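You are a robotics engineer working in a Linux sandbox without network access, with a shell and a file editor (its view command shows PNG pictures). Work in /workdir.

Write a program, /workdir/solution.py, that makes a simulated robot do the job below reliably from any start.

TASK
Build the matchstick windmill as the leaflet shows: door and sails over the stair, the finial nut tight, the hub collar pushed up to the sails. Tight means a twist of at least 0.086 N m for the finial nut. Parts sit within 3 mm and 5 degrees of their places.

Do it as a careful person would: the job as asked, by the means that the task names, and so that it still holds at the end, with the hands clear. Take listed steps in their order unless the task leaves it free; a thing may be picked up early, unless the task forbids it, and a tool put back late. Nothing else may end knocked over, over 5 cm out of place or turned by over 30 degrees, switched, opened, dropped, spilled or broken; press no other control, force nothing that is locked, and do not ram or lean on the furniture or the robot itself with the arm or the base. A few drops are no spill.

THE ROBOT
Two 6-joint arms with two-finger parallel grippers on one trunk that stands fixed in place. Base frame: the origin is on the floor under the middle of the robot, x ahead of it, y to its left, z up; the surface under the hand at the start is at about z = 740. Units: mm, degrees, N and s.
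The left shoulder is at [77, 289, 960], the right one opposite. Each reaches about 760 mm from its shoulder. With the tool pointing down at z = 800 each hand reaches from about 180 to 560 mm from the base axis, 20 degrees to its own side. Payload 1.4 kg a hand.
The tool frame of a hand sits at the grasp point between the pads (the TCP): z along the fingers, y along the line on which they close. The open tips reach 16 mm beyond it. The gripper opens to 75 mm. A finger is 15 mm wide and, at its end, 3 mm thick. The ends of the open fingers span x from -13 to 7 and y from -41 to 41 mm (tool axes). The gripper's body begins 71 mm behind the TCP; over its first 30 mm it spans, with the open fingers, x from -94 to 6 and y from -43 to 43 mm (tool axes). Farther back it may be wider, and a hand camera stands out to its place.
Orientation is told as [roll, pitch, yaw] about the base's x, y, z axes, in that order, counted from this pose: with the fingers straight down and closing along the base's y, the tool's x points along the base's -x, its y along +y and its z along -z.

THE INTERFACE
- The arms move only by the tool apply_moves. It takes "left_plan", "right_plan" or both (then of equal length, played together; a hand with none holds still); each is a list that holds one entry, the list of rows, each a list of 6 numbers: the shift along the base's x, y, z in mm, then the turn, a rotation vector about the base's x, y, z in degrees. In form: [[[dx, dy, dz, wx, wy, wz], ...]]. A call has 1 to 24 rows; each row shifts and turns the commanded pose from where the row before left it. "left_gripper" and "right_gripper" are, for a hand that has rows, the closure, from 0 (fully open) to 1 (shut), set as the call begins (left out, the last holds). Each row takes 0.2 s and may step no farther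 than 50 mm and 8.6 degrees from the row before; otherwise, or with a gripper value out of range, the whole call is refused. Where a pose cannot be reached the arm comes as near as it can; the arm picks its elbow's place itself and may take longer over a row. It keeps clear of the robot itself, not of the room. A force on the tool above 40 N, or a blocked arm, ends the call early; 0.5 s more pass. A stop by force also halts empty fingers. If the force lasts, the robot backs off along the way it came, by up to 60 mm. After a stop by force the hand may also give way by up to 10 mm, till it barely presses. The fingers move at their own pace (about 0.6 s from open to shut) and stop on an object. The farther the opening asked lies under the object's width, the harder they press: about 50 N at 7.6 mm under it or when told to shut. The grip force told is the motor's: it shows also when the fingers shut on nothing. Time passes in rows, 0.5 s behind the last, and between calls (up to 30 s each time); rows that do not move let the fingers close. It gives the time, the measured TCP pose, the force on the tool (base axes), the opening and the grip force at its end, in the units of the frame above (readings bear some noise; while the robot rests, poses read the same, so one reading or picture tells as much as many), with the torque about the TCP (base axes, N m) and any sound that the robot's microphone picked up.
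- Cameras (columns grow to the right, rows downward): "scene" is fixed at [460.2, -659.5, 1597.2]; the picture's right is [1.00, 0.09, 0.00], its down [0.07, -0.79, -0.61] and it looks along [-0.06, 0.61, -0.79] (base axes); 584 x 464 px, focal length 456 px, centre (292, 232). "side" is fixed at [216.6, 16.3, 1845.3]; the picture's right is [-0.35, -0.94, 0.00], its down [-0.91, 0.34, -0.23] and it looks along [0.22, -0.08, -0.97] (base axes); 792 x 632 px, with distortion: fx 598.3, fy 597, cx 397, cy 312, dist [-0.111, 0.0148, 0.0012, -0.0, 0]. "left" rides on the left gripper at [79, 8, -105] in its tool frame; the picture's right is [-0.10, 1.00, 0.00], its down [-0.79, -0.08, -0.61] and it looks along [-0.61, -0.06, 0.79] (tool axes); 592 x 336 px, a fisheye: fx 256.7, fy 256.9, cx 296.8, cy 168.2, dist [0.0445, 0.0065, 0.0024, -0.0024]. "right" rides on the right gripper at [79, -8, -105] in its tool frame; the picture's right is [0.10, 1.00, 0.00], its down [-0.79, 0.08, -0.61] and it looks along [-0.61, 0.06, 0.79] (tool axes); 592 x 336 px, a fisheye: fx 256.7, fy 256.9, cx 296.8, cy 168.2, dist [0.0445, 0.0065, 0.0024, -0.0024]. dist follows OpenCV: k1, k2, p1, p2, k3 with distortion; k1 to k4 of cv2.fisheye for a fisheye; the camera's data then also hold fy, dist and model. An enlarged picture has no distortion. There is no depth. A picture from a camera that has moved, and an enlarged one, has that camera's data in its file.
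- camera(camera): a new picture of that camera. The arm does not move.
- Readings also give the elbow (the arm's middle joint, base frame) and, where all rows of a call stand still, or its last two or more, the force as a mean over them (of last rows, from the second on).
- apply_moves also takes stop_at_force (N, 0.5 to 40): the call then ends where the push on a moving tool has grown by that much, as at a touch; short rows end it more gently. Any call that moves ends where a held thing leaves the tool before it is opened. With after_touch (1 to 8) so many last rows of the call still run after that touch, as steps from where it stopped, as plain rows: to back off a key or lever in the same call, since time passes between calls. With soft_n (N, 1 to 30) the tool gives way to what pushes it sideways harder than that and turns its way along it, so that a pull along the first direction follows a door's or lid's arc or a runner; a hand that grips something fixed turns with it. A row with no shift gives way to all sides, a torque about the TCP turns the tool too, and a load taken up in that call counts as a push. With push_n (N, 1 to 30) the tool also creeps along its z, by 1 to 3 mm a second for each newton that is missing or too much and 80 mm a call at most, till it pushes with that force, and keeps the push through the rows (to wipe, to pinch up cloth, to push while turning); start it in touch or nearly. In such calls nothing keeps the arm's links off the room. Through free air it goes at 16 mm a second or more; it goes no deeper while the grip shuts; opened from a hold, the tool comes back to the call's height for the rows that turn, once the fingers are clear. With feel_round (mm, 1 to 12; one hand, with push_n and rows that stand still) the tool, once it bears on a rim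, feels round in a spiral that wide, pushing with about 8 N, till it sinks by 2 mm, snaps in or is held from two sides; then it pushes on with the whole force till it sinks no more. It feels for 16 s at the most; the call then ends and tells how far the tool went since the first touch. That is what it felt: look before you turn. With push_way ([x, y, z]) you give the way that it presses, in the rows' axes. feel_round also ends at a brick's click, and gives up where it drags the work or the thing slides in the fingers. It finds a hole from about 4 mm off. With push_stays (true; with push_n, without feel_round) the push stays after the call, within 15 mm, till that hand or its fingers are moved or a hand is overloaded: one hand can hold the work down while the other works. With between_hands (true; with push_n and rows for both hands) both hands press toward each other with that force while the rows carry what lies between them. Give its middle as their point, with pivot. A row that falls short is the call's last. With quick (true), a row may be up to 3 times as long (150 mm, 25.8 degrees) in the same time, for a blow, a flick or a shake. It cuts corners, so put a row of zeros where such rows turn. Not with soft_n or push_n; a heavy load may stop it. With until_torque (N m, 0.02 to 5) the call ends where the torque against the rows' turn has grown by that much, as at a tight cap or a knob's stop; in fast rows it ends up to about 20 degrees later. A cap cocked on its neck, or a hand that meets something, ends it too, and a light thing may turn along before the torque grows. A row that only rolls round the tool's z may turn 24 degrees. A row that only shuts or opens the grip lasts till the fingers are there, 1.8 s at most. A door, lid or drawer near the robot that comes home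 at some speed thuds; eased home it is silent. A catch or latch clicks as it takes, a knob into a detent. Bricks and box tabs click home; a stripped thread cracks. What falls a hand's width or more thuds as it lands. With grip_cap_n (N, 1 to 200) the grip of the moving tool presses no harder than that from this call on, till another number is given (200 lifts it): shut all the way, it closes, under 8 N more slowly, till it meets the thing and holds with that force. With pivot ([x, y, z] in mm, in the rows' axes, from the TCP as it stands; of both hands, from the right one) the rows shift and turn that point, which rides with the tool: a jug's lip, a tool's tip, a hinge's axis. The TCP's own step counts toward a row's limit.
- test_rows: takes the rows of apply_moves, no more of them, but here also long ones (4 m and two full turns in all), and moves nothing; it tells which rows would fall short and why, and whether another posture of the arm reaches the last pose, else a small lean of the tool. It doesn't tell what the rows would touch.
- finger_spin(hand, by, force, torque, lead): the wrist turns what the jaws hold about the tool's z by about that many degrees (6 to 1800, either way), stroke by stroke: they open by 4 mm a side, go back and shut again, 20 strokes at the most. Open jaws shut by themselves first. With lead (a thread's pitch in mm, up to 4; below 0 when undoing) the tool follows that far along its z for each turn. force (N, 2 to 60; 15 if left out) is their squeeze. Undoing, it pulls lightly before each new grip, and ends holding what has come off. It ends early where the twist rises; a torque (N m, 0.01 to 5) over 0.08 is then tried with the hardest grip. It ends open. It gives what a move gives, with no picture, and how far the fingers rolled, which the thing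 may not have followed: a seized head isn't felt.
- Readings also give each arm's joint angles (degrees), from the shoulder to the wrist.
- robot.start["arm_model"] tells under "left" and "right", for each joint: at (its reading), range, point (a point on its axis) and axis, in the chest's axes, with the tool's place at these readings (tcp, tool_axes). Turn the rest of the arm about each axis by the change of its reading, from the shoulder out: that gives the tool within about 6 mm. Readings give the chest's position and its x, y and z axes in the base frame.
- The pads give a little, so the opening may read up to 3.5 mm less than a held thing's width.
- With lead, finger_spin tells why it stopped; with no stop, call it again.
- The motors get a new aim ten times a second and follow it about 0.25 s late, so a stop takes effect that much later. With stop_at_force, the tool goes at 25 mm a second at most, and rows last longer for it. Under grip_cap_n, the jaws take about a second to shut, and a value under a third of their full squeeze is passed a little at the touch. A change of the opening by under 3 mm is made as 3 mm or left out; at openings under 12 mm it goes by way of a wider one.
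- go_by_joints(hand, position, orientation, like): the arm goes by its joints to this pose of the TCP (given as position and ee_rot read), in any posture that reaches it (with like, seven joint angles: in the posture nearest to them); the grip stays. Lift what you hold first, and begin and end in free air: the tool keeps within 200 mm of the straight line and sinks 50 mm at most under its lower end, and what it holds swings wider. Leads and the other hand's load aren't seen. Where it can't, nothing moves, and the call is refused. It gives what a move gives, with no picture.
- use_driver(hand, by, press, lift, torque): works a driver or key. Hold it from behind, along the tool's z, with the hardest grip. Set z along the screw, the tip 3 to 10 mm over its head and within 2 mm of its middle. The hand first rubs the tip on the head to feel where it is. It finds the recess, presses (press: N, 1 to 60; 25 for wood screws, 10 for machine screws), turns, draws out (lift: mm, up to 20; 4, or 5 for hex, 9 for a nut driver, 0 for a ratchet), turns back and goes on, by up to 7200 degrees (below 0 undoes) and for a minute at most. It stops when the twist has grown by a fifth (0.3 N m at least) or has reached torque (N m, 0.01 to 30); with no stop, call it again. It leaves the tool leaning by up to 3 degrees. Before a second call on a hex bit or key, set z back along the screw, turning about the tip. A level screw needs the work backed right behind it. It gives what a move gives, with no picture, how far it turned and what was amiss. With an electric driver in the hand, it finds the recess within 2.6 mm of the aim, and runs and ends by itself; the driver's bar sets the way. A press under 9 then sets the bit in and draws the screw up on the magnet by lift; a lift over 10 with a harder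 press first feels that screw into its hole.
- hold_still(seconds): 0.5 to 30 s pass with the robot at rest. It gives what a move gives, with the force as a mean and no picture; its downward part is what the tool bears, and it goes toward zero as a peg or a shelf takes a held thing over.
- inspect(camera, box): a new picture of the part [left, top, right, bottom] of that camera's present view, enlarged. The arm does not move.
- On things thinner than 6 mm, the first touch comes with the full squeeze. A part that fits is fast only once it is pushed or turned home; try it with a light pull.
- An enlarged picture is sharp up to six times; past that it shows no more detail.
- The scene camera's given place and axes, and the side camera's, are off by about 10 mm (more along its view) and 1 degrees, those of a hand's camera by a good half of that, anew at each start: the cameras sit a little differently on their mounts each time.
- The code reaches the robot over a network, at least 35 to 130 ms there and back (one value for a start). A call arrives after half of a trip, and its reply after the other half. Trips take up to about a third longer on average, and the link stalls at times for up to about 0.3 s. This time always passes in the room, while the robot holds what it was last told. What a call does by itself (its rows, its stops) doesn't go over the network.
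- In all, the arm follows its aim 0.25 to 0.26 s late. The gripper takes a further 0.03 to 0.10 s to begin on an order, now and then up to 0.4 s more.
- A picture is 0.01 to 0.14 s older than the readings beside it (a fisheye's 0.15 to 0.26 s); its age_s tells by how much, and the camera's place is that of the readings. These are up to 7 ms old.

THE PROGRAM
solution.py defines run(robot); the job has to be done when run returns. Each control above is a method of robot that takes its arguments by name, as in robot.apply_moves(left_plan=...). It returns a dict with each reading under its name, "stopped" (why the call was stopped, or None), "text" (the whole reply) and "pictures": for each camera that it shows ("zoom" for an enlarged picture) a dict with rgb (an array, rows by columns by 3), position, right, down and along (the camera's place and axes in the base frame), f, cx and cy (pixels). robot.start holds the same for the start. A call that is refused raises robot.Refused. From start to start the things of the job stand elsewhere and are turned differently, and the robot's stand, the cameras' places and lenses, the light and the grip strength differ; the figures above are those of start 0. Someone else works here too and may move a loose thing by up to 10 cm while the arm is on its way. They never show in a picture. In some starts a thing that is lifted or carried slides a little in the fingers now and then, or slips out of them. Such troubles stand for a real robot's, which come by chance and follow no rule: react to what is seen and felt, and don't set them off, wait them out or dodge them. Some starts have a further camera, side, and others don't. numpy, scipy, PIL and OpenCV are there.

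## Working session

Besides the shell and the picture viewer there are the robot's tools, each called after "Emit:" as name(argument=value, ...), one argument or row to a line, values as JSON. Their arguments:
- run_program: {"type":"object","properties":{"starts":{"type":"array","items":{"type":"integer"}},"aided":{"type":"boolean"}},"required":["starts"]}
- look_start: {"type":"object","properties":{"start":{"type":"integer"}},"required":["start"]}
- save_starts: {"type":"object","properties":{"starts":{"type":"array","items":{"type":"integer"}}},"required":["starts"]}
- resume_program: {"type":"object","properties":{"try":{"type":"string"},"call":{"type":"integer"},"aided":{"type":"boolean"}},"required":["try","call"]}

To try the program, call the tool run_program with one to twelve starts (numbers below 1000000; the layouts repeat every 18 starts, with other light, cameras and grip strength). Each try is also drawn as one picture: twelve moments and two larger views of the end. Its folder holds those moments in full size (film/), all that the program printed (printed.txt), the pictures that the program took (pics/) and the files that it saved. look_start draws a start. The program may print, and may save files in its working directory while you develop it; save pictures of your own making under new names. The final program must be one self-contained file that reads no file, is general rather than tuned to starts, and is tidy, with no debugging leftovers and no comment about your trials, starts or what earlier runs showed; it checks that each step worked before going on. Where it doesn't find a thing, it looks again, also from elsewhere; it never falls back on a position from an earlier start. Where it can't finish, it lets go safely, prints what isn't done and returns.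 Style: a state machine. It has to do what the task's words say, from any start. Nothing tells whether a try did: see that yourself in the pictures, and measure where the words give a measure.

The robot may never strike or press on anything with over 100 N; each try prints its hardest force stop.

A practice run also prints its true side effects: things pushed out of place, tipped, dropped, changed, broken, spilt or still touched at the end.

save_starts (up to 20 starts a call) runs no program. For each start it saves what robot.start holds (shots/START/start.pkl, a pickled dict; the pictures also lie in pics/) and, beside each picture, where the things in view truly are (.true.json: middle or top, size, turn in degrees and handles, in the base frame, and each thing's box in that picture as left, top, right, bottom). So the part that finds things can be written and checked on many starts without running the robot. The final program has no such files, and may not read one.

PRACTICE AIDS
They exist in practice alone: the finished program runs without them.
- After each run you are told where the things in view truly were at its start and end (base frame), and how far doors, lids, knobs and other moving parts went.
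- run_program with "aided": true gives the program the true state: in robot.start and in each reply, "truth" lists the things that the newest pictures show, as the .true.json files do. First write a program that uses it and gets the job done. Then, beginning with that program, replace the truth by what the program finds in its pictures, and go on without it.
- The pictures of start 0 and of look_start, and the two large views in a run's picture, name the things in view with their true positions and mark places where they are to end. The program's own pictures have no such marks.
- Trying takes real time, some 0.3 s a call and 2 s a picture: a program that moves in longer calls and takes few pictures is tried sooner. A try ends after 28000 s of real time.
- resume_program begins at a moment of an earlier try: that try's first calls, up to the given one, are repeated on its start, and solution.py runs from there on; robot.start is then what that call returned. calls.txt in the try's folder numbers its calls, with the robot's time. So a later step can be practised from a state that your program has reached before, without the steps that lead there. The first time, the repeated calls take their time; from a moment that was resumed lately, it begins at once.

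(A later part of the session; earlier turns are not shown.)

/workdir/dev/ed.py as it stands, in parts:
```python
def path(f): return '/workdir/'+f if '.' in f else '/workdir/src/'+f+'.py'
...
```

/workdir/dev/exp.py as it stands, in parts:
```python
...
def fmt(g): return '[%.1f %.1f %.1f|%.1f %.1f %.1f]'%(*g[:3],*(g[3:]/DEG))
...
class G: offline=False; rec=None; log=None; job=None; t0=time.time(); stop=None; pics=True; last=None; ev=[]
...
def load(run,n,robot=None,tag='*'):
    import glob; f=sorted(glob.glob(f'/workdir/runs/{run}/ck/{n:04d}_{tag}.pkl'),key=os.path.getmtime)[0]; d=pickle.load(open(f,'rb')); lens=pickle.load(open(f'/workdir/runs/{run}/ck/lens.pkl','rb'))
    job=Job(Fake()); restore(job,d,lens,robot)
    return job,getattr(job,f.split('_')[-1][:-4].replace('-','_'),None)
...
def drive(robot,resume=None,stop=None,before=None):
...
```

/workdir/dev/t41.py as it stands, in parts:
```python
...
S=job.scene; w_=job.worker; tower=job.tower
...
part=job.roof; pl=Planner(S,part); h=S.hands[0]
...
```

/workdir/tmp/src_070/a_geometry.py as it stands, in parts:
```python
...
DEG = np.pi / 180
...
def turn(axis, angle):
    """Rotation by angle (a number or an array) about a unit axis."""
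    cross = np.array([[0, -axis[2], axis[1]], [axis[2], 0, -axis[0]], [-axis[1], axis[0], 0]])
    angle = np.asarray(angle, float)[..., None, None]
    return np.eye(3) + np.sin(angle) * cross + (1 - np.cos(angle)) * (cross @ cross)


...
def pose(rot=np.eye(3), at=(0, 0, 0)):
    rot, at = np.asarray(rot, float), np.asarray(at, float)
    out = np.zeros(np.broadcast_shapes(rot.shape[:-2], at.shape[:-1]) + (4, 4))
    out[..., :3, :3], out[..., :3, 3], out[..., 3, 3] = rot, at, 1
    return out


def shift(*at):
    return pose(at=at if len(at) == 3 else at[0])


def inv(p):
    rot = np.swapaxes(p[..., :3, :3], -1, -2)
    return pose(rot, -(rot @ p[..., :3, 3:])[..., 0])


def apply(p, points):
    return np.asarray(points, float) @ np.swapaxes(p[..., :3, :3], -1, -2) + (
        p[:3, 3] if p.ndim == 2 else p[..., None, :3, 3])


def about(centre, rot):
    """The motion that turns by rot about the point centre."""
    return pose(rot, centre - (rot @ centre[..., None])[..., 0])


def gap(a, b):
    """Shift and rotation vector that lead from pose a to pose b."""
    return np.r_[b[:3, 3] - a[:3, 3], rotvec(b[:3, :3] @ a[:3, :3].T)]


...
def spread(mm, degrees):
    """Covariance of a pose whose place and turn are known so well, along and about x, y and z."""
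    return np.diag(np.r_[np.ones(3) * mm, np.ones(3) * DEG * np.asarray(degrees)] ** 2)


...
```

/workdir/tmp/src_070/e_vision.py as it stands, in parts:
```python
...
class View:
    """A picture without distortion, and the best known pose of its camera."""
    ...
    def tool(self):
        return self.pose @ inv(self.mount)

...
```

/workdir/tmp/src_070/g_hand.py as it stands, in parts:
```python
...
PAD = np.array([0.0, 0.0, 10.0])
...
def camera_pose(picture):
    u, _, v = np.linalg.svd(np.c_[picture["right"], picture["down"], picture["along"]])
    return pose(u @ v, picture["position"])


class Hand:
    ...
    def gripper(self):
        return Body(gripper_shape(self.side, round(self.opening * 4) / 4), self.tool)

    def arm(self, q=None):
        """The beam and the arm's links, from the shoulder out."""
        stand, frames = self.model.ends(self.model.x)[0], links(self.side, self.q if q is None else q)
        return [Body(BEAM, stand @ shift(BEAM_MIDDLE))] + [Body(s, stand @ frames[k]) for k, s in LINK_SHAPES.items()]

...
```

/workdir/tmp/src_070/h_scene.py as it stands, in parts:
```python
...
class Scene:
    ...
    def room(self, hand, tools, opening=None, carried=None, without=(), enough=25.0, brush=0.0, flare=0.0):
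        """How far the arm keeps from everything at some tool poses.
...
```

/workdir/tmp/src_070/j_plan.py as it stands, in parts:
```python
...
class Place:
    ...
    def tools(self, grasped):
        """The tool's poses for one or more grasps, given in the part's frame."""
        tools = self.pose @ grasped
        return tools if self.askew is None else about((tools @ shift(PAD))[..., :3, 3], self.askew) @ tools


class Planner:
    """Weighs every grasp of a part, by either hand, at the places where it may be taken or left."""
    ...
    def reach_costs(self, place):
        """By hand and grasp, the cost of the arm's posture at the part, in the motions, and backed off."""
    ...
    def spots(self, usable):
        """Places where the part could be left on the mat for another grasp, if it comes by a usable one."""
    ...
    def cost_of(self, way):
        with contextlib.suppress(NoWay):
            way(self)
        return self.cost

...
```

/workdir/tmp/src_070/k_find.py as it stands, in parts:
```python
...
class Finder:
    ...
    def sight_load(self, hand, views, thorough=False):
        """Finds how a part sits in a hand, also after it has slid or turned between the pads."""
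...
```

View /workdir/runs/070_start300/film.png

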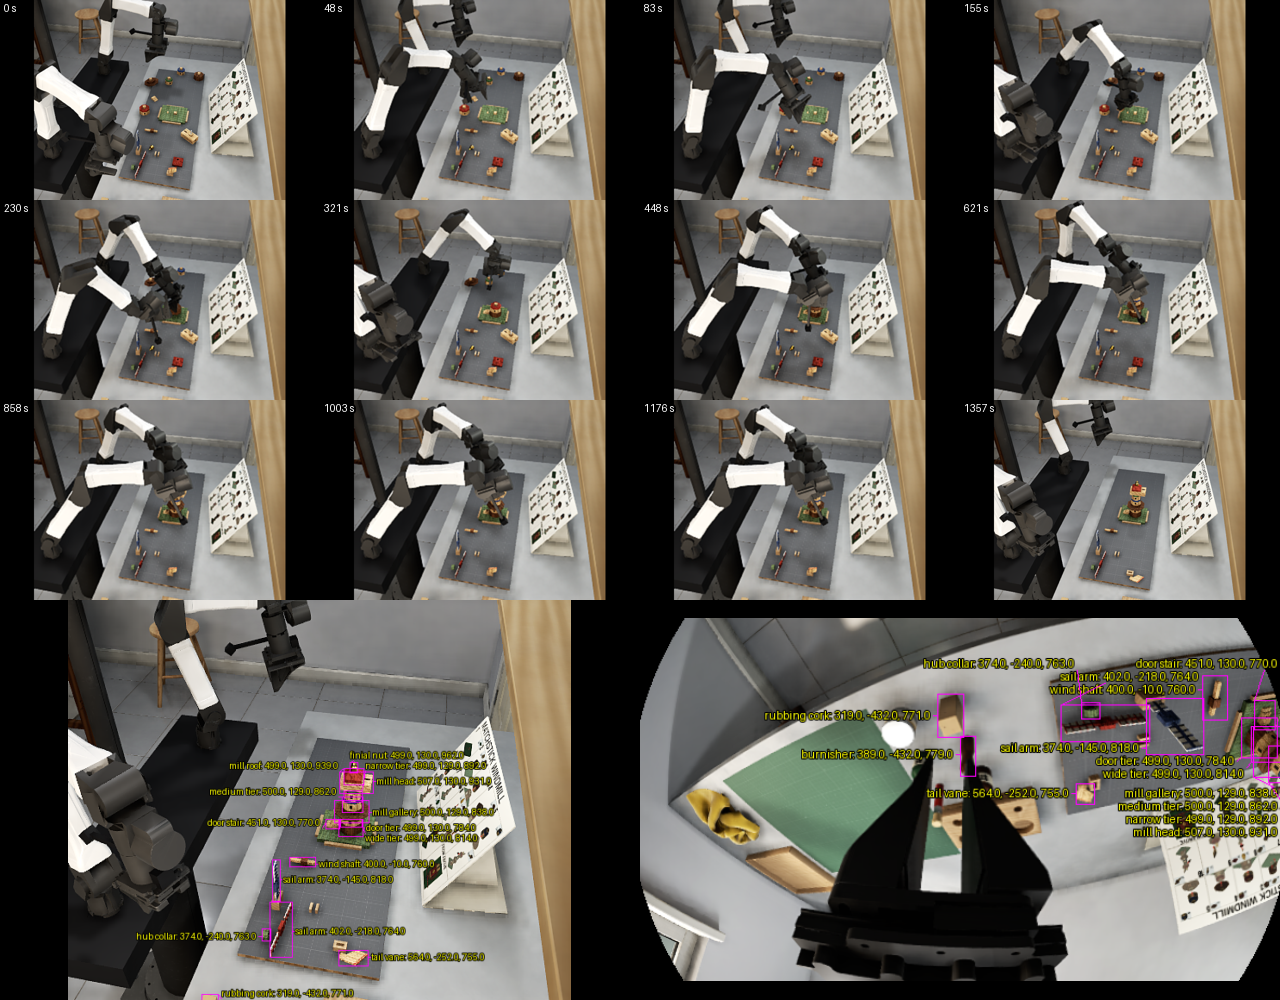

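```bash
cd /workdir && export OMP_NUM_THREADS=1 OPENBLAS_NUM_THREADS=1 && P=runs/070_start300/pics; python3 dev/m.py 4 380 $P/693_zoom.png $P/694_zoom.png $P/697_zoom.png $P/699_zoom.png $P/700_zoom.png $P/703_zoom.png $P/704_zoom.png $P/711_zoom.png; sed -n 1,39p src/l_work.py; sed -n 1,400p src/j_*.py | grep -n "class Planner" -A175 | cut -d- -f2- | cut -c1-125
```

```text
from k_find import *

# ----------------------------------------------------------------------------
# Handling: taking a part, setting it down, and joining it to the mill
# ----------------------------------------------------------------------------

GRIP_FORCE = 25.0
BLOCKED = 7.0           # how far the fingers may miss a grasp without something being in their way
SEATED = 0.9            # how far a part may fall short of its seat
# How far, between two looks, the ground may move, the tower's top, a part on it (upright or level) and a held part.
GROUND_PLAY, TOWER_PLAY = spread([0.5, 0.5, 0.1], [0.1, 0.1, 0.5]), spread([1, 1, 0.4], [1, 1, 2])
SEAT_PLAY = {False: spread(0.3, [0.7, 0.7, 1.5]), True: spread([1.5, 0.6, 0.6], 1.5)}
GRIP_PLAY = spread([1, 0.25, 1], [0.7, 2, 0.7])


class Fitter:
    """Takes parts and puts them together."""

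    def __init__(self, scene, finder):
        self.scene, self.finder = scene, finder

    def reach_in(self, hand, tool):
        """Goes from the stand-off to a grasp: first into line, then along the fingers."""
        near = tool @ shift(0, 0, -20)
        nearer = tool @ shift(0, 0, -4)
        hand.follow(hand.joints_along(np.vstack([straight(hand.tool, near, 6), straight(near, nearer, 4),
                                                 straight(nearer, tool, 1.1)])))
        for tolerance, beyond in ((2.5, 0), (4.5, 0.6)):
            missed = gap(hand.tool, tool)
            if tolerance < norm(missed[:3]) < 1.6 * BLOCKED:
                hand.glide(moved(tool, beyond * missed), 2)

    def close_on(self, hand, part, width, force=GRIP_FORCE):
        hand.squeeze(force)
        note('closed', hand.opening, width)  #dev
        if not max(width - 4.5, 0.8) < hand.opening < width + 1.2:
            raise Trouble(f"the fingers have not closed on the {part.name} as they should")

    def grip(self, part, move, tool):
43:class Planner:
    """Weighs every grasp of a part, by either hand, at the places where it may be taken or left."""

    def __init__(self, scene, part, unheeded=(), grasps=None):
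        self.scene, self.part, self.unheeded = scene, part, [part, *unheeded]
        self.holder = next((hand for hand in scene.hands if hand.load), None)
        self.grasps = list(grasps or part.grasps)
        if self.holder:
            load = self.holder.load
            self.grasps.append(Grasp(inv(load.pose), load.grasp.width, 0, load.grasp.openings))
        self.tools = np.array([grasp.tool for grasp in self.grasps])
        self.costs = np.array([grasp.cost for grasp in self.grasps], float)
        self.checked, self.cost, self.legs = {}, np.inf, []

    def reach_costs(self, place):
        """By hand and grasp, the cost of the arm's posture at the part, in the motions, and backed off."""
        tools = place.tools(self.tools)
        usable = np.flatnonzero((tools[:, 2, 2] < 0.45) & place.grasps)
        tools, costs = tools[usable], np.full((2, len(tools)), np.inf)
        if not len(usable):
            return costs
        ends = np.stack([tools, tools @ shift(0, 0, -BACK_OFF)] + [motion @ tools for motion in place.motions[1:]])
        joints = np.stack([hand.model.joints(ends, rounds=0) for hand in self.scene.hands], -3)
        least, stretch = slack(joints).min(0), np.maximum(90 - joints[0, ..., 2] / DEG, 0)
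        flatness = np.maximum(np.arccos(np.clip(-tools[:, 2, 2], -1, 1)) / DEG - 45, 0)
        swing = np.maximum(np.abs(joints[0, ..., 4] / DEG - 90) - 50, 0)
        cost = ((np.maximum(20 - least, 0) / 7) ** 2
                + ((flatness / 25) ** 2 + (stretch / 20) ** 2 + (swing / 14) ** 2) * (2.8 if place.seat else 1))
        for h, hand in enumerate(self.scene.hands):
            free = np.flatnonzero(least[h] > 5)
            if len(free):
                room = body_room(hand.side, joints[:, h, free]).min(0)
                cramped = (np.maximum((40 if place.seat else 22) - room, 0) / 5.5) ** 2
                costs[h, usable[free]] = np.where(room > 2, cost[h, free] + cramped + place.cost, np.inf)
        return costs

    def room(self, hand, grasp, place):
        """The cost of what stands round a grasp, and the opening to come or go with."""
        tool, best = place.tools(grasp.tool), (np.inf, None)
        needed, wanted = (-1.0, -1.0) if self.holder and grasp is self.grasps[-1] else (0.0, 1.2)
        options = dict(without=self.unheeded, enough=8, brush=5, flare=0.06 * place.seat)
        ways = np.array([tool @ shift(0, 0, -back) for back in (0, 12, 26, BACK_OFF)])
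        shut = self.scene.room(hand, np.array([tool, *(place.motions @ tool)]), grasp.width, **options).min()
        for opening in grasp.openings if shut > needed else ():
            least = min(shut, self.scene.room(hand, ways, opening, **options).min())
            if place.askew is not None:
                balls = gripper_balls(opening)
                least = min(least, clearance(apply(ways, balls[:, :3]), balls[:, 3], [self.part], 8).min())
            cost = (8 - least) ** 2 / 10 + (16 - min(opening - grasp.width, 16)) / 4 + 25 * (least < wanted)
            if least > needed and cost < best[0]:
                best = cost, opening
            if least > min(4, shut - 0.1) or least < -6:
                break
        return best

    def sources(self):
        """The ways to take the part where it is: squarely, or askew if it lies free on the table."""
        part = self.part
        lift = part.lift(part.pose)[:3, 3]
        places = [Place(part.pose, (shift(lift / 2), shift(lift)))]
        if part.pose[2, 3] < MAT_HEIGHT + 30 and not part.in_holder and not part.is_at_seat(part.pose):
            widths = np.array([grasp.width for grasp in self.grasps])
            places += [Place(part.pose, cost=abs(angle) / 2.5, askew=turn(Z, angle * DEG),
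                             grasps=(widths < 20) | (abs(angle) < 15)) for angle in (-20, -10, 10, 20)]
            thin = widths < 8
            hinge = np.cross(Z, (part.pose @ self.tools[thin.argmax()])[:3, 1])
            places += [Place(part.pose, cost=abs(angle) / 1.5, askew=turn(unit(hinge), angle * DEG), grasps=thin)
                       for angle in (-12, 12) if thin.any() and norm(hinge) > 0.9]
        return places

    def goals(self):
        part = self.part
        goal = part.goal(part.halt)
        motions = [part.goal(share * (part.depth + HOVER)) @ inv(goal) for share in (0.5, 1)]
        if part.twist:
            motions += [about(goal[:3, 3], turn(Z, share * part.twist)) for share in (0.5, 1)]
        return [Place(goal @ s, motions, seat=True) for s in part.symmetries]

    def free_points(self):
        """Points on the mat with room for the part, spread over the board and thickest where both hands reach."""
        part, board = self.part, self.scene.board
        half = BOARD_SIZE / 2 - min(part.shape.radius, 45) - 8
        points = apply(board.pose, [(x, y, 0) for x in np.linspace(-half[0], half[0], 9)
                                    for y in np.linspace(-half[1], half[1], 31)])
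        column = points[:, None] + np.outer([5, 25, 50], Z)
        room = clearance(column, np.zeros(3), self.scene.obstacles([part]), 130) - part.shape.radius
        wanted, chosen = self.scene.next_part(), []
        if wanted is not part and wanted.pose is not None:
            kept_free = wanted.shape.radius + part.shape.radius + 2 * NEIGHBOURHOOD
            room = np.minimum(room, norm(points - wanted.centre) - kept_free)
        for k in np.argsort(norm((points[:, :2] - [HANDY_DISTANCE, 0]) / [10, 16]) - np.minimum(room, 30)):
            if room[k] > 6 and all(norm(points[k] - other) > 60 + abs(other[1]) / 8 for other in chosen):
                chosen.append(points[k])
        return chosen[:13]

    def clear_of_floor(self, rest):
        """By grasp, whether the hand keeps off a plane on which the part rests."""
        tools, lowest = rest @ self.tools, np.zeros(len(self.tools))
        openings = np.array([grasp.openings[-1] for grasp in self.grasps])
        for opening in set(openings):
            balls, own = gripper_balls(opening), openings == opening
            lowest[own] = (apply(tools[own], balls[:, :3])[..., 2] - balls[:, 3]).min(1)
        return lowest > -3.5

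    def spots(self, usable):
        """Places where the part could be left on the mat for another grasp, if it comes by a usable one."""
        part, points, spots = self.part, self.free_points(), []
        for rest, tilt in part.rests:
            sides = {tuple((rest @ s)[2, :3].round(2) + 0): rest @ s for s in part.symmetries}
            sides = sorted(((side, self.clear_of_floor(side)) for side in sides.values()),
                           key=lambda option: -(option[1] & usable).sum())
            for k, (side, clear) in enumerate(sides[:2] if tilt > part.least_tilt else ()):
                if k == 0 or (clear & usable).any():
                    spots += [Place(pose(turn(Z, yaw * DEG), point) @ side, grasps=clear,
                                    cost=(max(20 - tilt / DEG, 0) / 6) ** 2)
                              for point in points for yaw in range(0, 360, 30)]
        return spots

    def to_seat(self):
        """The first move of the cheapest way to the seat."""
        return self.plan([Place(None)] if self.holder else self.sources(), self.goals(), 3)

    def to_mat(self):
        """The move that takes the part to a free place on the mat."""
        usable = (np.arange(len(self.tools)) == len(self.part.grasps)) | (self.holder is None)
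        return self.plan([Place(None)] if self.holder else self.sources(), self.spots(usable), 0)

    def cost_of(self, way):
        with contextlib.suppress(NoWay):
            way(self)
        return self.cost

    def hindrance(self):
        """A loose part nearby that is worth moving aside before this one is taken, or None."""
        scene, part = self.scene, self.part
        best, least = None, self.cost_of(Planner.to_seat) - REGRASP_COST
        reach = part.shape.radius + NEIGHBOURHOOD * (1 if least < 25 else 3)
        near = [other for other in scene.parts if other is not part and not other.built and other.pose is not None
                and norm(other.centre - part.centre) < reach + other.shape.radius]
        for other in near:
            cost = Planner(scene, part, [other]).cost_of(Planner.to_seat) if least > 4 else np.inf
            if cost < least:
                cost += Planner(scene, other).cost_of(Planner.to_mat) / 2
            if cost < least:
                best, least = other, cost
        if least == np.inf and near and Planner(scene, part, near).cost_of(Planner.to_seat) < least:
            movable = [other for other in near if Planner(scene, other).cost_of(Planner.to_mat) < least]
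            best = min(movable, key=lambda other: norm(other.centre - part.centre), default=None)
        return best

    def in_place(self, motions):
        """A grasp by which the part can be given some motions where it is."""
        place = Place(self.part.pose, motions)
        return self.plan([place], [place], 0)

    def plan(self, sources, goals, regrasps):
        hands, places = self.scene.hands, sources + goals
        table = np.array([np.full((2, len(self.tools)), np.inf) if place.pose is None else self.reach_costs(place)
                          for place in places])
        if self.holder:
            table[0, hands.index(self.holder), -1] = 0
            self.checked[0, hands.index(self.holder), len(self.tools) - 1] = None
        for hand, grasp, tool in self.part.shunned:
            table[:, hands.index(hand), alike(self.tools, grasp.tool)] += 3
            for k, place in enumerate(places):
                if place.pose is not None:
                    table[k, hands.index(hand), alike(place.tools(self.tools), tool)] += 3

        def check(k, h, g):
            """Adds the cost of the room round a grasp, once; tells whether that was new."""
            if (k, h, g) in self.checked:
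                return False
            cost, self.checked[k, h, g] = self.room(hands[h], self.grasps[g], places[k])
            table[k, h, g] += cost
            return cost > 0
```

View /workdir/tmp/a.png

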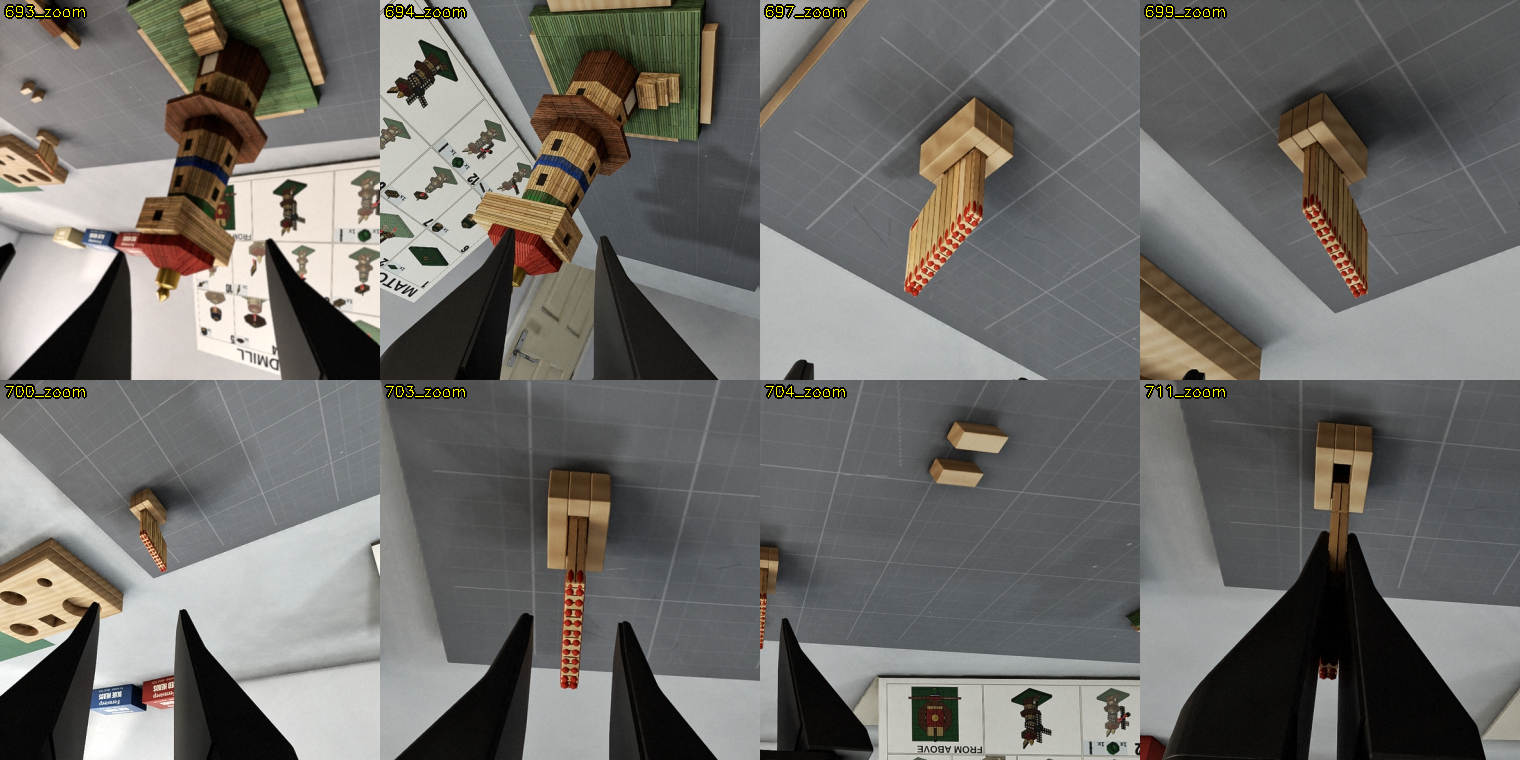

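```bash
cd /workdir && cat > solution.py <<'E'
import sys; sys.path.insert(0,'/workdir/dev')
from exp import *
def run(robot):
    drive(robot,stop=lambda j,n: (n=='recover' or n=='join') and j.part is not None and j.part.name=='tail vane')
E
```

```text
(no output)
```

Emit:
run_program(
  starts=[300],
)

```text
start 300: the program ran to its end; ended at 1422 s after 709 calls; force stops 0; side effects: mill vane is still touched; picture: runs/071_start300/film.png
truly, at the start (base frame, mm): door tier middle [588.0, 494.0, 772.0], turned -99.0 degrees; wide tier middle [334.0, 125.0, 772.0], turned -72.0 degrees; mill gallery middle [307.0, 399.0, 763.0], turned 11.0 degrees; medium tier middle [473.0, 527.0, 772.0], turned -1.0 degrees; narrow tier middle [416.0, 409.0, 772.0], turned 32.0 degrees; door stair middle [365.0, 235.0, 758.0], turned 53.0 degrees; mill head middle [590.0, -15.0, 781.0], turned 56.0 degrees; mill roof middle [557.0, -169.0, 763.0], turned 179.0 degrees; tail vane middle [543.0, -235.0, 778.0], turned -90.0 degrees; wind shaft middle [400.0, -10.0, 760.0], turned -90.0 degrees; sail arm middle [402.0, -218.0, 764.0], turned 85.0 degrees; sail arm middle [374.0, -145.0, 818.0], turned -99.0 degrees; hub collar middle [374.0, -240.0, 763.0], turned -90.0 degrees; finial nut middle [425.0, -121.0, 761.0], turned -111.0 degrees; rubbing cork middle [319.0, -432.0, 771.0], turned -90.0 degrees; burnisher middle [389.0, -432.0, 779.0], turned -90.0 degrees
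truly, at the end (base frame, mm): door tier middle [499.0, 130.0, 784.0], turned -88.0 degrees; wide tier middle [499.0, 130.0, 814.0], turned 2.0 degrees; mill gallery middle [499.0, 131.0, 838.0], turned -178.0 degrees; medium tier middle [499.0, 131.0, 862.0], turned 1.0 degrees; narrow tier middle [499.0, 131.0, 892.0], turned 91.0 degrees; door stair middle [451.0, 130.0, 770.0], turned -91.0 degrees; mill head middle [506.0, 132.0, 931.0], turned -89.0 degrees; mill roof middle [499.0, 131.0, 939.0], turned 180.0 degrees; tail vane middle [540.0, 131.0, 969.0], turned -91.0 degrees; wind shaft middle [400.0, -10.0, 760.0], turned -90.0 degrees; sail arm middle [402.0, -218.0, 764.0], turned 85.0 degrees; sail arm middle [374.0, -145.0, 818.0], turned 172.0 degrees; hub collar middle [374.0, -240.0, 763.0], turned -90.0 degrees; finial nut middle [499.0, 131.0, 962.0], turned -143.0 degrees; mill ground middle [489.0, 130.0, 763.0], turned -90.0 degrees; windmill kit board middle [474.0, 130.0, 759.0], turned -90.0 degrees
stopped at join tail vane
calls 709 1890s
```

```bash
cd /workdir && cp tmp/final_070.py solution.py; grep "<force>\|!!" runs/071_start300/log.txt | cut -c1-150 | head; awk '/== locate tail vane/{f=1} f' runs/071_start300/log.txt | cut -c1-150 | head -24; grep -h "^[0-9]*  plan.*w [4-6] " runs/06[15]_*/log.txt | grep -B0 "None" | cut -c1-100 | head -0; for r in runs/061_* runs/065_*; do awk -v r=$r '/== plan tail vane/{f=1;next} f&&/ plan /{s=s" "$3":"$5; f=0} END{print r,s}' $r/log.txt; done; sed -n '/def plan(self, sources/,$p' src/j_*.py | sed -n '22,70p'; grep -n "vane" src/i_parts.py | head -12
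```

```text
666 == locate tail vane 1798s
669  holder 0.6 1.5
669  seen tail vane [  69.4 -365.3   26.3] up [-0.0, 0.01, 1.0] s0.62 c1.5 lead inf n1
672  holder 0.5 1.4
672  seen tail vane [  69.8 -364.9   26. ] up [-0.01, 0.0, 1.0] s0.53 c1.4 lead inf n2
672 == make_room tail vane 1808s
672 == plan tail vane 1810s
672  plan RL cost 25.6 w 5 open 21 21 lean 35 q [ 41.  60.  73.  36.  55. 103.]
672 == take tail vane 1810s
676  confirm [0.2 -0.2 0.2|1.2 0.2 -0.0] s0.58 c1.0 cam 0.75/92
677  missed [0.4 0.1 1.8|0.1 -0.3 -0.1]
678  closed 4.7 5
680  load [1.6 0.4 -2.1|0.5 -5.4 -0.1] s0.70 c-0.0 n5 cam 0.80/89
680 == plan tail vane 1826s
680  plan RL cost 23.8 w 5 open None 21 lean 41 q [ 39.  62.  73.  35.  49. 101.]
680 == set_down tail vane 1827s
683  load [0.3 -0.2 0.3|-0.1 0.0 -0.1] s0.66 c0.4 n1 cam 0.82/137
688  confirm [2.1 1.4 0.0|-0.0 0.0 0.4] s0.71 c0.9 cam 0.75/126
688 == locate tail vane 1842s
688 == make_room tail vane 1842s
688 == plan tail vane 1842s
688  plan L cost 2.4 w 5 open 21 21 lean 40 q [ 23.  26.  84.  29. 105.  18.]
688 == take tail vane 1842s
692  confirm [-0.2 1.2 -0.0|0.0 -0.0 -0.3] s0.73 c1.2 cam 0.87/149
runs/061_start100  RL:33.7 RL:31.3 L:6.7 LL:25.2 L:5.4 L:6.3 L:9.3 L:17.4
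runs/061_start106 
runs/061_start111  L:15.8 L:0.0
runs/061_start85  R:14.7 R:13.0
runs/061_start86  L:14.2 L:3.6
runs/061_start89  R:8.6 R:7.6 R:6.9
runs/061_start90  R:11.2 R:9.1
runs/061_start96  RL:25.9 RL:23.8 L:2.1 L:0.4
runs/061_start97  RL:24.8 RL:21.2 L:2.1 L:0.0
runs/061_start99  RL:28.3 RL:26.2 L:5.5 L:1.1
runs/065_start137  L:17.6 LL:23.0 L:2.1 LL:21.9 L:2.1 LL:21.9 L:2.1 L:0.1 L:0.0
runs/065_start155  RL:26.9 RL:23.1 L:2.1 L:0.0
runs/065_start173  L:14.4 LL:21.9 L:2.1 L:1.2
        for allowed in sorted({0, regrasps}):
            if allowed:
                for k, h, g in zip(*np.nonzero(np.isfinite(table[:1]))):
                    check(k, h, g)
                spots = self.spots(np.isfinite(table[0]).any(0))
                table, places = np.array([*table, *map(self.reach_costs, spots)]), places + spots
            while True:
                self.cost, self.legs = self.cheapest(table, len(sources), len(sources + goals), allowed)
                if not any([check(k, h, g) for ends, h, g in self.legs for k in ends]):
                    break
            if self.cost < REGRASP_COST + 6:
                break
        if not self.legs:
            raise NoWay(f"no hand can take the {self.part.name} to its place")
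        (first, last), h, g = self.legs[0]
        source = None if places[first].pose is None else places[first].tools(self.tools[g]) @ inv(self.tools[g])
        return Move(self.part, hands[h], self.grasps[g], (self.checked[first, h, g], self.checked[last, h, g]),
                    source, places[last].pose, places[last].seat)

    def cheapest(self, table, goals, spots, regrasps):
        """The least cost from a source to a goal, and the carries: their two places, hand and grasp.

        The table's rows are sources, from goals on goals, and from spots on spots.
        """
        flat = table.reshape(len(table), -1)
        live = np.flatnonzero(np.isfinite(flat[goals:]).any(0))
        flat, own = flat[:, live], np.tile(self.costs, table.shape[1])[live]
        onward = np.full(len(table), np.inf)
        onward[goals:spots], stages = 0, []
        for _ in range(regrasps + 1 if len(live) else 0):
            ends = (flat + onward[:, None]).argmin(0)
            totals = flat + (flat[ends, np.arange(len(ends))] + onward[ends] + own)
            stages.append((ends, totals.argmin(1)))
            onward[spots:] = totals[spots:].min(1) + REGRASP_COST
        if not stages or not np.isfinite(totals[:goals].min()):
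            return np.inf, []
        legs, place = [], totals[:goals].min(1).argmin()
        for ends, choices in stages[::-1]:
            choice = choices[place]
            legs.append(((place, ends[choice]), *divmod(live[choice], len(self.costs))))
            place = ends[choice]
            if place < spots:
                break
        return totals[:goals].min(), legs
274:    vane = Part("tail vane", vane_solids(), once, by_faces + [by_edges], head, shift(33.5, 0, 13), 13)
282:    nut.least_tilt = vane.least_tilt = 7 * DEG
283:    roof.gate, vane.catch, shaft.catch, shaft.rise, collar.catch = 22.5, 5, 7.5, 1.5, 6
288:    vane.holder, blue.holder = shift(60, -365, 0), pose(turn(X, 90 * DEG), (-100, -275, 66))
289:    return [stair, door, wide, gallery, medium, narrow, head, roof, nut, vane, shaft, red, blue, collar]
```

```bash
cd /workdir/dev && export OMP_NUM_THREADS=1 OPENBLAS_NUM_THREADS=1 && nproc && sed -n 266,276p ../src/i_parts.py && sed -n '/def sight_load/,/^    def [a-z]/p' ../src/k_find.py | head -48 && cat > t300.py <<'E'
from exp import *
from multiprocessing import Pool
G.offline=True
def f(a):
    dx,dz,ry=a
    job,_=load('071_start300',680,tag='plan'); S=job.scene; h=S.hands[1]; p=job.part
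    h.load.pose=shift(dx,0,dz)@about(PAD,turn(Y,ry*DEG))@inv(h.load.grasp.tool)
    pl=Planner(S,p); c=pl.cost_of(Planner.to_seat); pm=Planner(S,p); m=pm.cost_of(Planner.to_mat)
    return a,round(c,1),round(m,1)
if __name__=='__main__':
    job,_=load('071_start300',680,tag='plan'); h=job.scene.hands[1]
    print('load vs meant',fmt(gap(shift(PAD),h.load.pose@h.load.grasp.tool@shift(PAD))),'grasp',h.load.grasp.tool[:3,3],h.load.grasp.tool[:3,2])
    A=[(0,0,r) for r in (-20,-12,-6,0,6,12,20)]+[(d,0,0) for d in (-8,-4,4,8)]+[(0,d,0) for d in (-8,-4,4,8)]+[(a,b,r) for a in (-4,4) for b in (-4,4) for r in (-8,8)]
    with Pool(6) as P: print(P.map(f,A))
E
python3 t300.py; cd ..; ls runs/071_start300/pics | grep png | sort -n | tail -22 | cut -d_ -f1 | tr '\n' ' '
```

```text
1
                [Grip(44, (-22, 22), (0, 9), (0, 5), z_room=(0, 200), turns=square[:2], margins=(0.4,))],
                head, shift(0, 0, 26), 31.5)
    by_rim = Grip(17.8, (-3.5, 3.5), (0, 12), (0, 6), (-8.9, 8.9), (-1, 200), turns_about(Z, 24)[:12], (3,))
    nut = Part("finial nut", nut_solids(), turns_about(Z, 24), [by_rim], head, shift(0, 0, 48), 9.5)
    by_faces = [Grip(5, (-7.5, 26.5), (18, 46), best, z_room=(13, 200), margins=(6,), cost=cost)
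                for best, cost in (((4, 31), 0), ((13, 37), 2))]
    by_edges = Grip(34, (-2.5, 2.5), (27, 39), (0, 33), (-2.5, 2.5), turns=[pose(turn(Z, 90 * DEG), (9.5, 0, 0))],
                    margins=(-0.3,), cost=6)
    vane = Part("tail vane", vane_solids(), once, by_faces + [by_edges], head, shift(33.5, 0, 13), 13)
    by_block = Grip(16, (-16, 0), (-8, 8), (-8, 0), (-200, 0), (-8, 8), turns_about(X, 4)[:2])
    shaft = Part("wind shaft", shaft_solids(), turns_about(X, 4), [by_block], head, shift(-30, 0, 15.4), 19, X)
    def sight_load(self, hand, views, thorough=False):
        """Finds how a part sits in a hand, also after it has slid or turned between the pads."""
        part, tool = hand.load.part, views[0].tool
        evidence, others = [self.evidence(view, part) for view in views], self.scene.bodies([part])
        doubt = oriented(spread([2.5, 0.5, 2.5], [1.2, 5, 1.2]), tool)

        def sight(at, slack=1):
            return Sighting(part, at, carried(doubt * slack, at[:3, 3] - tool[:3, 3]), evidence, others, 3)

        def departure(poses):
            return norm(gaps(poses @ inv(hand.load.pose), tool[None]) * [1, 1, 1, 30, 30, 30]) / 4

        found = [sight(tool @ hand.load.pose)]
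        if found[0].share < 0.6 or not found[0].good:
            slides = np.stack(np.meshgrid(range(-15, 16, 3), 0, range(-15, 22, 3)), -1).reshape(-1, 3)
            poses = (tool @ pose(turn(Y, np.arange(-48, 49, 6) * DEG)[:, None], slides)
                     @ hand.load.pose).reshape(-1, 4, 4)
            scores = sum(e.weigh(part.skin, poses)[0] for e in evidence) / 100 - departure(poses)
            for _ in range(4):
                best = poses[scores.argmax()]
                found.append(sight(best, 4))
                scores[norm(gaps(poses, best[None]) * [1, 1, 1, 30, 30, 30]) < 7] = -np.inf
        best = max(found, key=lambda s: s.merit - departure(s.pose[None])[0])
        if thorough:
            rival = max([sight(best.pose @ turned) for turned in part.lookalikes] + [best], key=lambda s: s.merit)
            best = rival if rival.merit > best.merit + 2 and rival.share > 0.58 else best
        note('load', part, best, tool @ hand.load.pose, len(found))  #dev
        if not best.sharp and (best.share < 0.35 or best.colour < 0):
            raise Unseen(f"the {part.name} is not seen in the hand")
        hand.load.pose = inv(tool) @ best.pose
load vs meant [1.9 0.1 3.5|-0.4 -5.7 0.1] grasp [-2.   0.  36.5] [ 0.3 -0.  -0.9]
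[((0, 0, -20), inf, inf), ((0, 0, -12), np.float64(43.7), np.float64(4.0)), ((0, 0, -6), np.float64(25.3), np.float64(2.9)), ((0, 0, 0), np.float64(23.4), np.float64(2.9)), ((0, 0, 6), np.float64(25.8), np.float64(2.9)), ((0, 0, 12), np.float64(25.8), np.float64(2.9)), ((0, 0, 20), np.float64(25.9), np.float64(2.9)), ((-8, 0, 0), np.float64(23.9), np.float64(2.9)), ((-4, 0, 0), np.float64(23.5), np.float64(2.9)), ((4, 0, 0), np.float64(23.3), np.float64(2.9)), ((8, 0, 0), np.float64(24.0), np.float64(2.9)), ((0, -8, 0), np.float64(23.9), np.float64(2.9)), ((0, -4, 0), np.float64(23.5), np.float64(2.9)), ((0, 4, 0), np.float64(23.4), np.float64(2.9)), ((0, 8, 0), np.float64(23.3), np.float64(2.9)), ((-4, -4, -8), np.float64(30.7), np.float64(3.3)), ((-4, -4, 8), np.float64(25.8), np.float64(2.9)), ((-4, 4, -8), np.float64(24.3), np.float64(2.9)), ((-4, 4, 8), np.float64(25.8), np.float64(2.9)), ((4, -4, -8), np.float64(42.9), np.float64(3.7)), ((4, -4, 8), np.float64(25.8), np.float64(2.9)), ((4, 4, -8), np.float64(30.2), np.float64(2.9)), ((4, 4, 8), np.float64(25.8), np.float64(2.9))]
706 707 711 712 715 716 721 722 725 727 728 732 733 737 740 745 749 753 758 759 766 767 
```

```bash
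cd /workdir/dev && export OMP_NUM_THREADS=1 OPENBLAS_NUM_THREADS=1 && cat > t300b.py <<'E'
from exp import *
import json
G.offline=True; G.rec=type('R',(),{'n':1})()
name,k,d=pickle.load(open('/workdir/runs/071_start300/r/0680.pkl','rb')); pic=d['pictures']['zoom']; pic['rgb']=cv2.imdecode(pic['rgb'],1)
bad=json.load(open('/workdir/runs/070_start300/pics/711_zoom.json')); bad['rgb']=cv2.imread('/workdir/runs/070_start300/pics/711_zoom.png')[:,:,::-1].copy()
print(k,{x:pic[x] for x in pic if x!='rgb'},'\n',{x:bad[x] for x in bad if x!='rgb'})
cv2.imwrite('/workdir/tmp/good.png',pic['rgb'][:,:,::-1])
for tag,P in (('good',pic),('bad',bad)):
  for dx,dz,ry in ((0,0,0),(0,1.8,0),(1,1,0),(-1,2,0),(0,-1,0)):
    job,_=load('071_start300',680,tag='plan'); S=job.scene; h=S.hands[1]; p=job.part
    h.load.pose=shift(dx,0,dz)@inv(h.load.grasp.tool)
    mount=h.mount_error@inv(h.reading)@camera_pose(pic); mount[:3,3]=h.mount[:3,3]
    v=View(P,h.tool,mount,apply(h.tool@h.load.pose,p.shape.centre),h.gain,[h.gripper(),*h.arm()[:3]]); v.fit=type('F',(),dict(share=0,count=0))
    v.doubt=spread(.01,.003)
    try: job.finder.sight_load(h,[v])
    except Unseen: print('unseen')
    print(tag,fmt(gap(shift(PAD),h.load.pose@h.load.grasp.tool@shift(PAD))))
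E
python3 t300b.py; cd ..; python3 dev/m.py 2 620 tmp/good.png runs/070_start300/pics/711_zoom.png; sed -n '/def get_clear/,/^    def [a-z]/p;/def views_of_joint/,/^    def [a-z]/p;/def present/,/^    def [a-z]/p' src/l_work.py
```

```text
{'camera': 'right', 'box': [191, 55, 379, 243]} {'position': array([ 423.4, -251.7,  891.4]), 'right': array([-0.1,  1. ,  0. ]), 'down': array([0.5, 0.1, 0.9]), 'along': array([ 0.8,  0.1, -0.5]), 'f': 729.6, 'cx': 336.2, 'cy': 360.8, 'age_s': 0.187} 
 {'position': [416.6, -248.1, 882.8], 'right': [-0.1188, 0.9926, -0.024], 'down': [0.4981, 0.0804, 0.8634], 'along': [0.8589, 0.0906, -0.504], 'f': 718.6, 'cx': 337.3, 'cy': 348.5, 'age_s': 0.186}
1  load [1.7 0.4 -3.3|0.6 -5.6 -0.1] s0.64 c-0.0 n5 cam 0.00/0
good [1.9 0.1 2.8|-0.5 -5.6 0.1]
1  load [1.4 0.4 -1.9|0.6 -5.7 -0.0] s0.70 c-0.0 n5 cam 0.00/0
good [1.8 0.1 3.1|-0.6 -5.7 0.0]
1  load [2.4 0.4 -2.2|0.6 -5.8 -0.1] s0.69 c-0.0 n5 cam 0.00/0
good [1.9 0.1 2.9|-0.5 -5.8 0.1]
1  load [0.4 0.4 -2.0|0.6 -5.8 -0.2] s0.71 c0.0 n5 cam 0.00/0
good [1.8 0.1 3.1|-0.5 -5.9 0.3]
1  load [-1.9 0.1 -0.2|0.2 0.4 -0.2] s0.54 c-0.3 n5 cam 0.00/0
unseen
good [0.0 -0.0 -1.0|0.0 0.0 0.0]
1  load [4.5 0.4 0.3|0.7 -8.4 -0.2] s0.54 c-0.0 n5 cam 0.00/0
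unseen
bad [0.0 -0.0 0.0|0.0 0.0 0.0]
1  load [-2.9 -0.2 0.6|-0.3 -0.8 0.0] s0.56 c-0.2 n5 cam 0.00/0
unseen
bad [0.0 -0.0 1.8|0.0 0.0 0.0]
1  load [5.2 0.4 2.0|0.8 -11.7 -0.2] s0.61 c-0.1 n5 cam 0.00/0
bad [0.8 0.1 -0.9|-0.7 -11.7 0.1]
1  load [-1.9 -0.0 -0.4|-0.1 1.5 0.2] s0.51 c-0.2 n5 cam 0.00/0
unseen
bad [-1.0 -0.0 2.0|0.0 0.0 0.0]
1  load [4.8 0.4 -0.6|0.8 -9.6 -0.8] s0.51 c-0.1 n5 cam 0.00/0
unseen
bad [0.0 -0.0 -1.0|0.0 0.0 0.0]
    def get_clear(self, hand):
        """Takes a hand away from what it touches; it keeps a part unless that is caught on its seat."""
        hand.reset()
        if hand.load and not hand.holds():
            hand.load.part.pose = hand.tool @ hand.load.pose
            hand.load.part.forget()
            hand.load = None
        if hand.load and not hand.load.part.is_caught():
            part, at = hand.load.part, hand.tool @ hand.load.pose
            if part.is_at_seat(at) or apply(at, part.shape.corners)[:, 2].min() < MAT_HEIGHT + 20:
                hand.glide(part.lift(at) @ hand.tool, 3)
            return
        if hand.reply[f"{hand.name}_grasp_force"] > 3:
            hand.grip(hand.opening + 12)
        hand.load = None
        backs = np.array([0, 12, 24, 36])
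        rooms = self.scene.room(hand, hand.tool @ shift(np.outer(-backs, Z)), enough=12)
        if rooms.argmax():
            hand.back_off(backs[rooms.argmax()])

    # Joining

    def views_of_joint(self, hand, part, at=None, strained=False):
    def views_of_joint(self, hand, part, at=None, strained=False):
        at = hand.tool @ hand.load.pose if at is None else at
        middle = (apply(at, part.shape.centre) + apply(part.goal(), part.mouth)) / 2
        scene, radius = self.scene, max(part.shape.radius + 25, 55)
        return [scene.look(hand, middle, radius, strained), scene.look(scene.other(hand), middle, radius)]

    def disturbances(self, part, pushed):
    def present(self, move):
        """Brings the held part before its seat; gives the pose in the hand that it was meant to have."""
        hand, part = move.hand, move.hand.load.part
        meant = hand.load.pose = hand.load.pose @ inv(move.target) @ part.goal(part.halt)
        self.scene.park(self.scene.other(hand))
        self.scene.travel(hand, self.hold_at(hand, part.depth + HOVER))
        self.watch_joint(hand)
        return meant

    def hover(self, hand):
```

View /workdir/tmp/a.png

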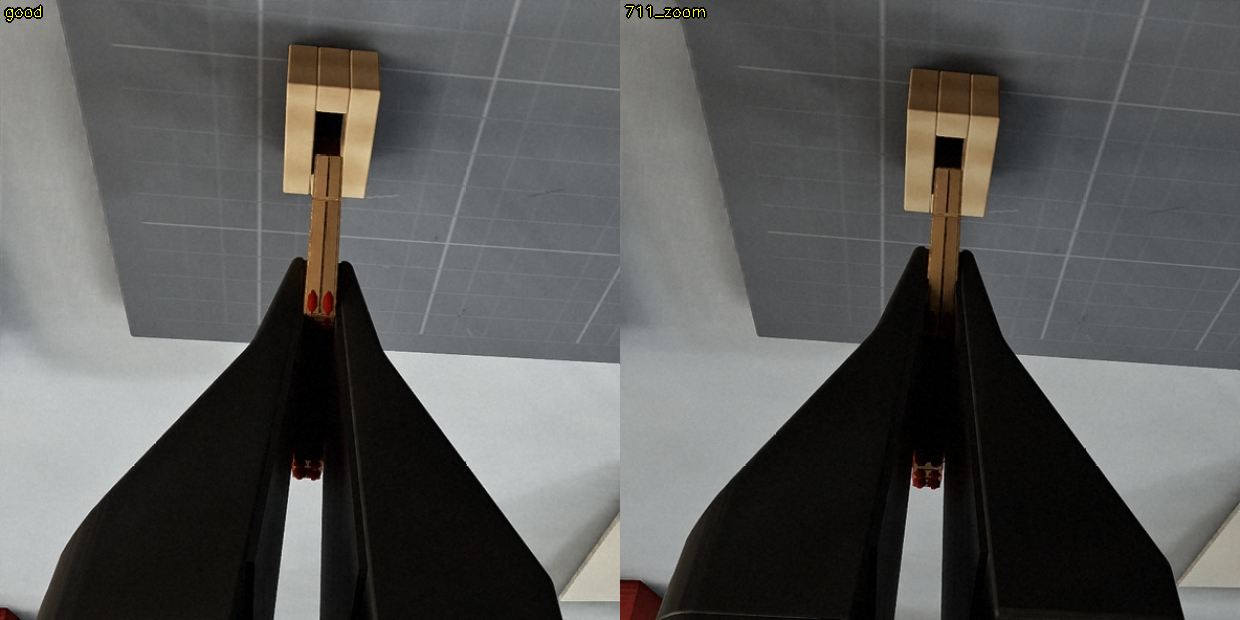

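```bash
cd /workdir/dev && export OMP_NUM_THREADS=1 OPENBLAS_NUM_THREADS=1 && sed -n '/^class Place/,/^class Planner/p' ../src/j_*.py | head -30; sed -n '/def watch_joint/,/^    def [a-z]/p' ../src/l_work.py; cat > t300c.py <<'E'
from exp import *
G.offline=True
for ry in (0,-12,-15,-20,-30):
    job,_=load('071_start300',680,tag='plan'); S=job.scene; h=S.hands[1]; p=job.part
    if ry==0: print('rests',[(r[2,:3].round(2).tolist(),round(t/DEG)) for r,t in p.rests])
    h.load.pose=about(PAD,turn(Y,ry*DEG))@inv(h.load.grasp.tool)
    pl=Planner(S,p); usable=np.arange(len(pl.tools))==len(p.grasps); sp=pl.spots(usable)
    out={}
    for s in sp:
        key=tuple(s.pose[2,:3].round(2).tolist()); o=out.setdefault(key,[0,0,0,0,0]); o[0]+=1; o[1]+=bool(s.grasps[-1]); T=s.tools(pl.tools[-1]); o[4]=(round(np.arccos(-T[2,2])/DEG),round(T[2,3]-752))
        if s.grasps[-1] and o[2]<12 and np.isfinite(pl.reach_costs(s)[1,-1]): o[2]+=1; o[3]+=bool(np.isfinite(pl.room(h,pl.grasps[-1],s)[0]))
    print(ry,'side: [spots, clear of floor, reachable, with room, (lean,height)]',out)
E
python3 t300c.py
```

```text
class Place:
    """A pose at which a part may be taken or left, the motions made there, and how much less it is liked.

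    The fingers may come askew by a rotation; as they close, they turn the part.
    """

    def __init__(self, at, motions=(shift(LIFT / 2 * Z), shift(LIFT * Z)), cost=0.0, seat=False, askew=None,
                 grasps=True):
        self.pose, self.motions, self.cost = at, np.array(motions), cost
        self.seat, self.askew, self.grasps = seat, askew, grasps

    def tools(self, grasped):
        """The tool's poses for one or more grasps, given in the part's frame."""
        tools = self.pose @ grasped
        return tools if self.askew is None else about((tools @ shift(PAD))[..., :3, 3], self.askew) @ tools


class Planner:
    def watch_joint(self, hand):
        """Brings the other camera to watch a held part and its seat, and checks how the part is held."""
        scene, part = self.scene, hand.load.part
        points = apply(np.array([part.goal(), hand.tool @ hand.load.pose]), part.skin.samples[:14])
        ends = [about(part.goal()[:3, 3], turn(Z, angle)) @ self.hold_at(hand, part.halt)
                for angle in sorted({0, part.twist / 2, part.twist}, key=abs)]
        scene.watch(scene.other(hand), points.reshape(-1, 3), [part.parent], ends + [ends[-1] @ shift(0, 0, -BACK_OFF)])
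        self.measure(hand, thorough=True)

    def present(self, move):
rests [([-0.82, 0.0, 0.58], 10), ([0.0, -1.0, 0.0], 80), ([0.0, 1.0, 0.0], 80), ([1.0, 0.0, 0.0], 9), ([0.38, 0.0, -0.92], 8)]
0 side: [spots, clear of floor, reachable, with room, (lean,height)] {(-0.82, 0.0, 0.58): [156, 156, 12, 8, (35, 29)], (0.0, -1.0, 0.0): [156, 0, 0, 0, (90, 2)], (0.0, 1.0, 0.0): [156, 0, 0, 0, (90, 3)], (1.0, 0.0, 0.0): [156, 0, 0, 0, (110, 6)], (0.38, 0.0, -0.92): [156, 0, 0, 0, (178, 4)]}
-12 side: [spots, clear of floor, reachable, with room, (lean,height)] {(-0.82, 0.0, 0.58): [156, 156, 12, 2, (47, 27)], (0.0, -1.0, 0.0): [156, 0, 0, 0, (90, 2)], (0.0, 1.0, 0.0): [156, 0, 0, 0, (90, 3)], (1.0, 0.0, 0.0): [156, 0, 0, 0, (98, 8)], (0.38, 0.0, -0.92): [156, 0, 0, 0, (166, 5)]}
-15 side: [spots, clear of floor, reachable, with room, (lean,height)] {(-0.82, 0.0, 0.58): [156, 0, 0, 0, (50, 27)], (0.0, -1.0, 0.0): [156, 0, 0, 0, (90, 2)], (0.0, 1.0, 0.0): [156, 0, 0, 0, (90, 3)], (1.0, 0.0, 0.0): [156, 0, 0, 0, (95, 8)], (0.38, 0.0, -0.92): [156, 0, 0, 0, (163, 5)]}
-20 side: [spots, clear of floor, reachable, with room, (lean,height)] {(-0.82, 0.0, 0.58): [156, 0, 0, 0, (55, 26)], (0.0, -1.0, 0.0): [156, 0, 0, 0, (90, 2)], (0.0, 1.0, 0.0): [156, 0, 0, 0, (90, 3)], (1.0, 0.0, 0.0): [156, 0, 0, 0, (90, 9)], (0.38, 0.0, -0.92): [156, 0, 0, 0, (158, 5)]}
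-30 side: [spots, clear of floor, reachable, with room, (lean,height)] {(-0.82, 0.0, 0.58): [156, 0, 0, 0, (65, 25)], (0.0, -1.0, 0.0): [156, 0, 0, 0, (90, 2)], (0.0, 1.0, 0.0): [156, 0, 0, 0, (90, 3)], (1.0, 0.0, 0.0): [156, 0, 0, 0, (80, 11)], (0.38, 0.0, -0.92): [156, 0, 0, 0, (148, 6)]}
```

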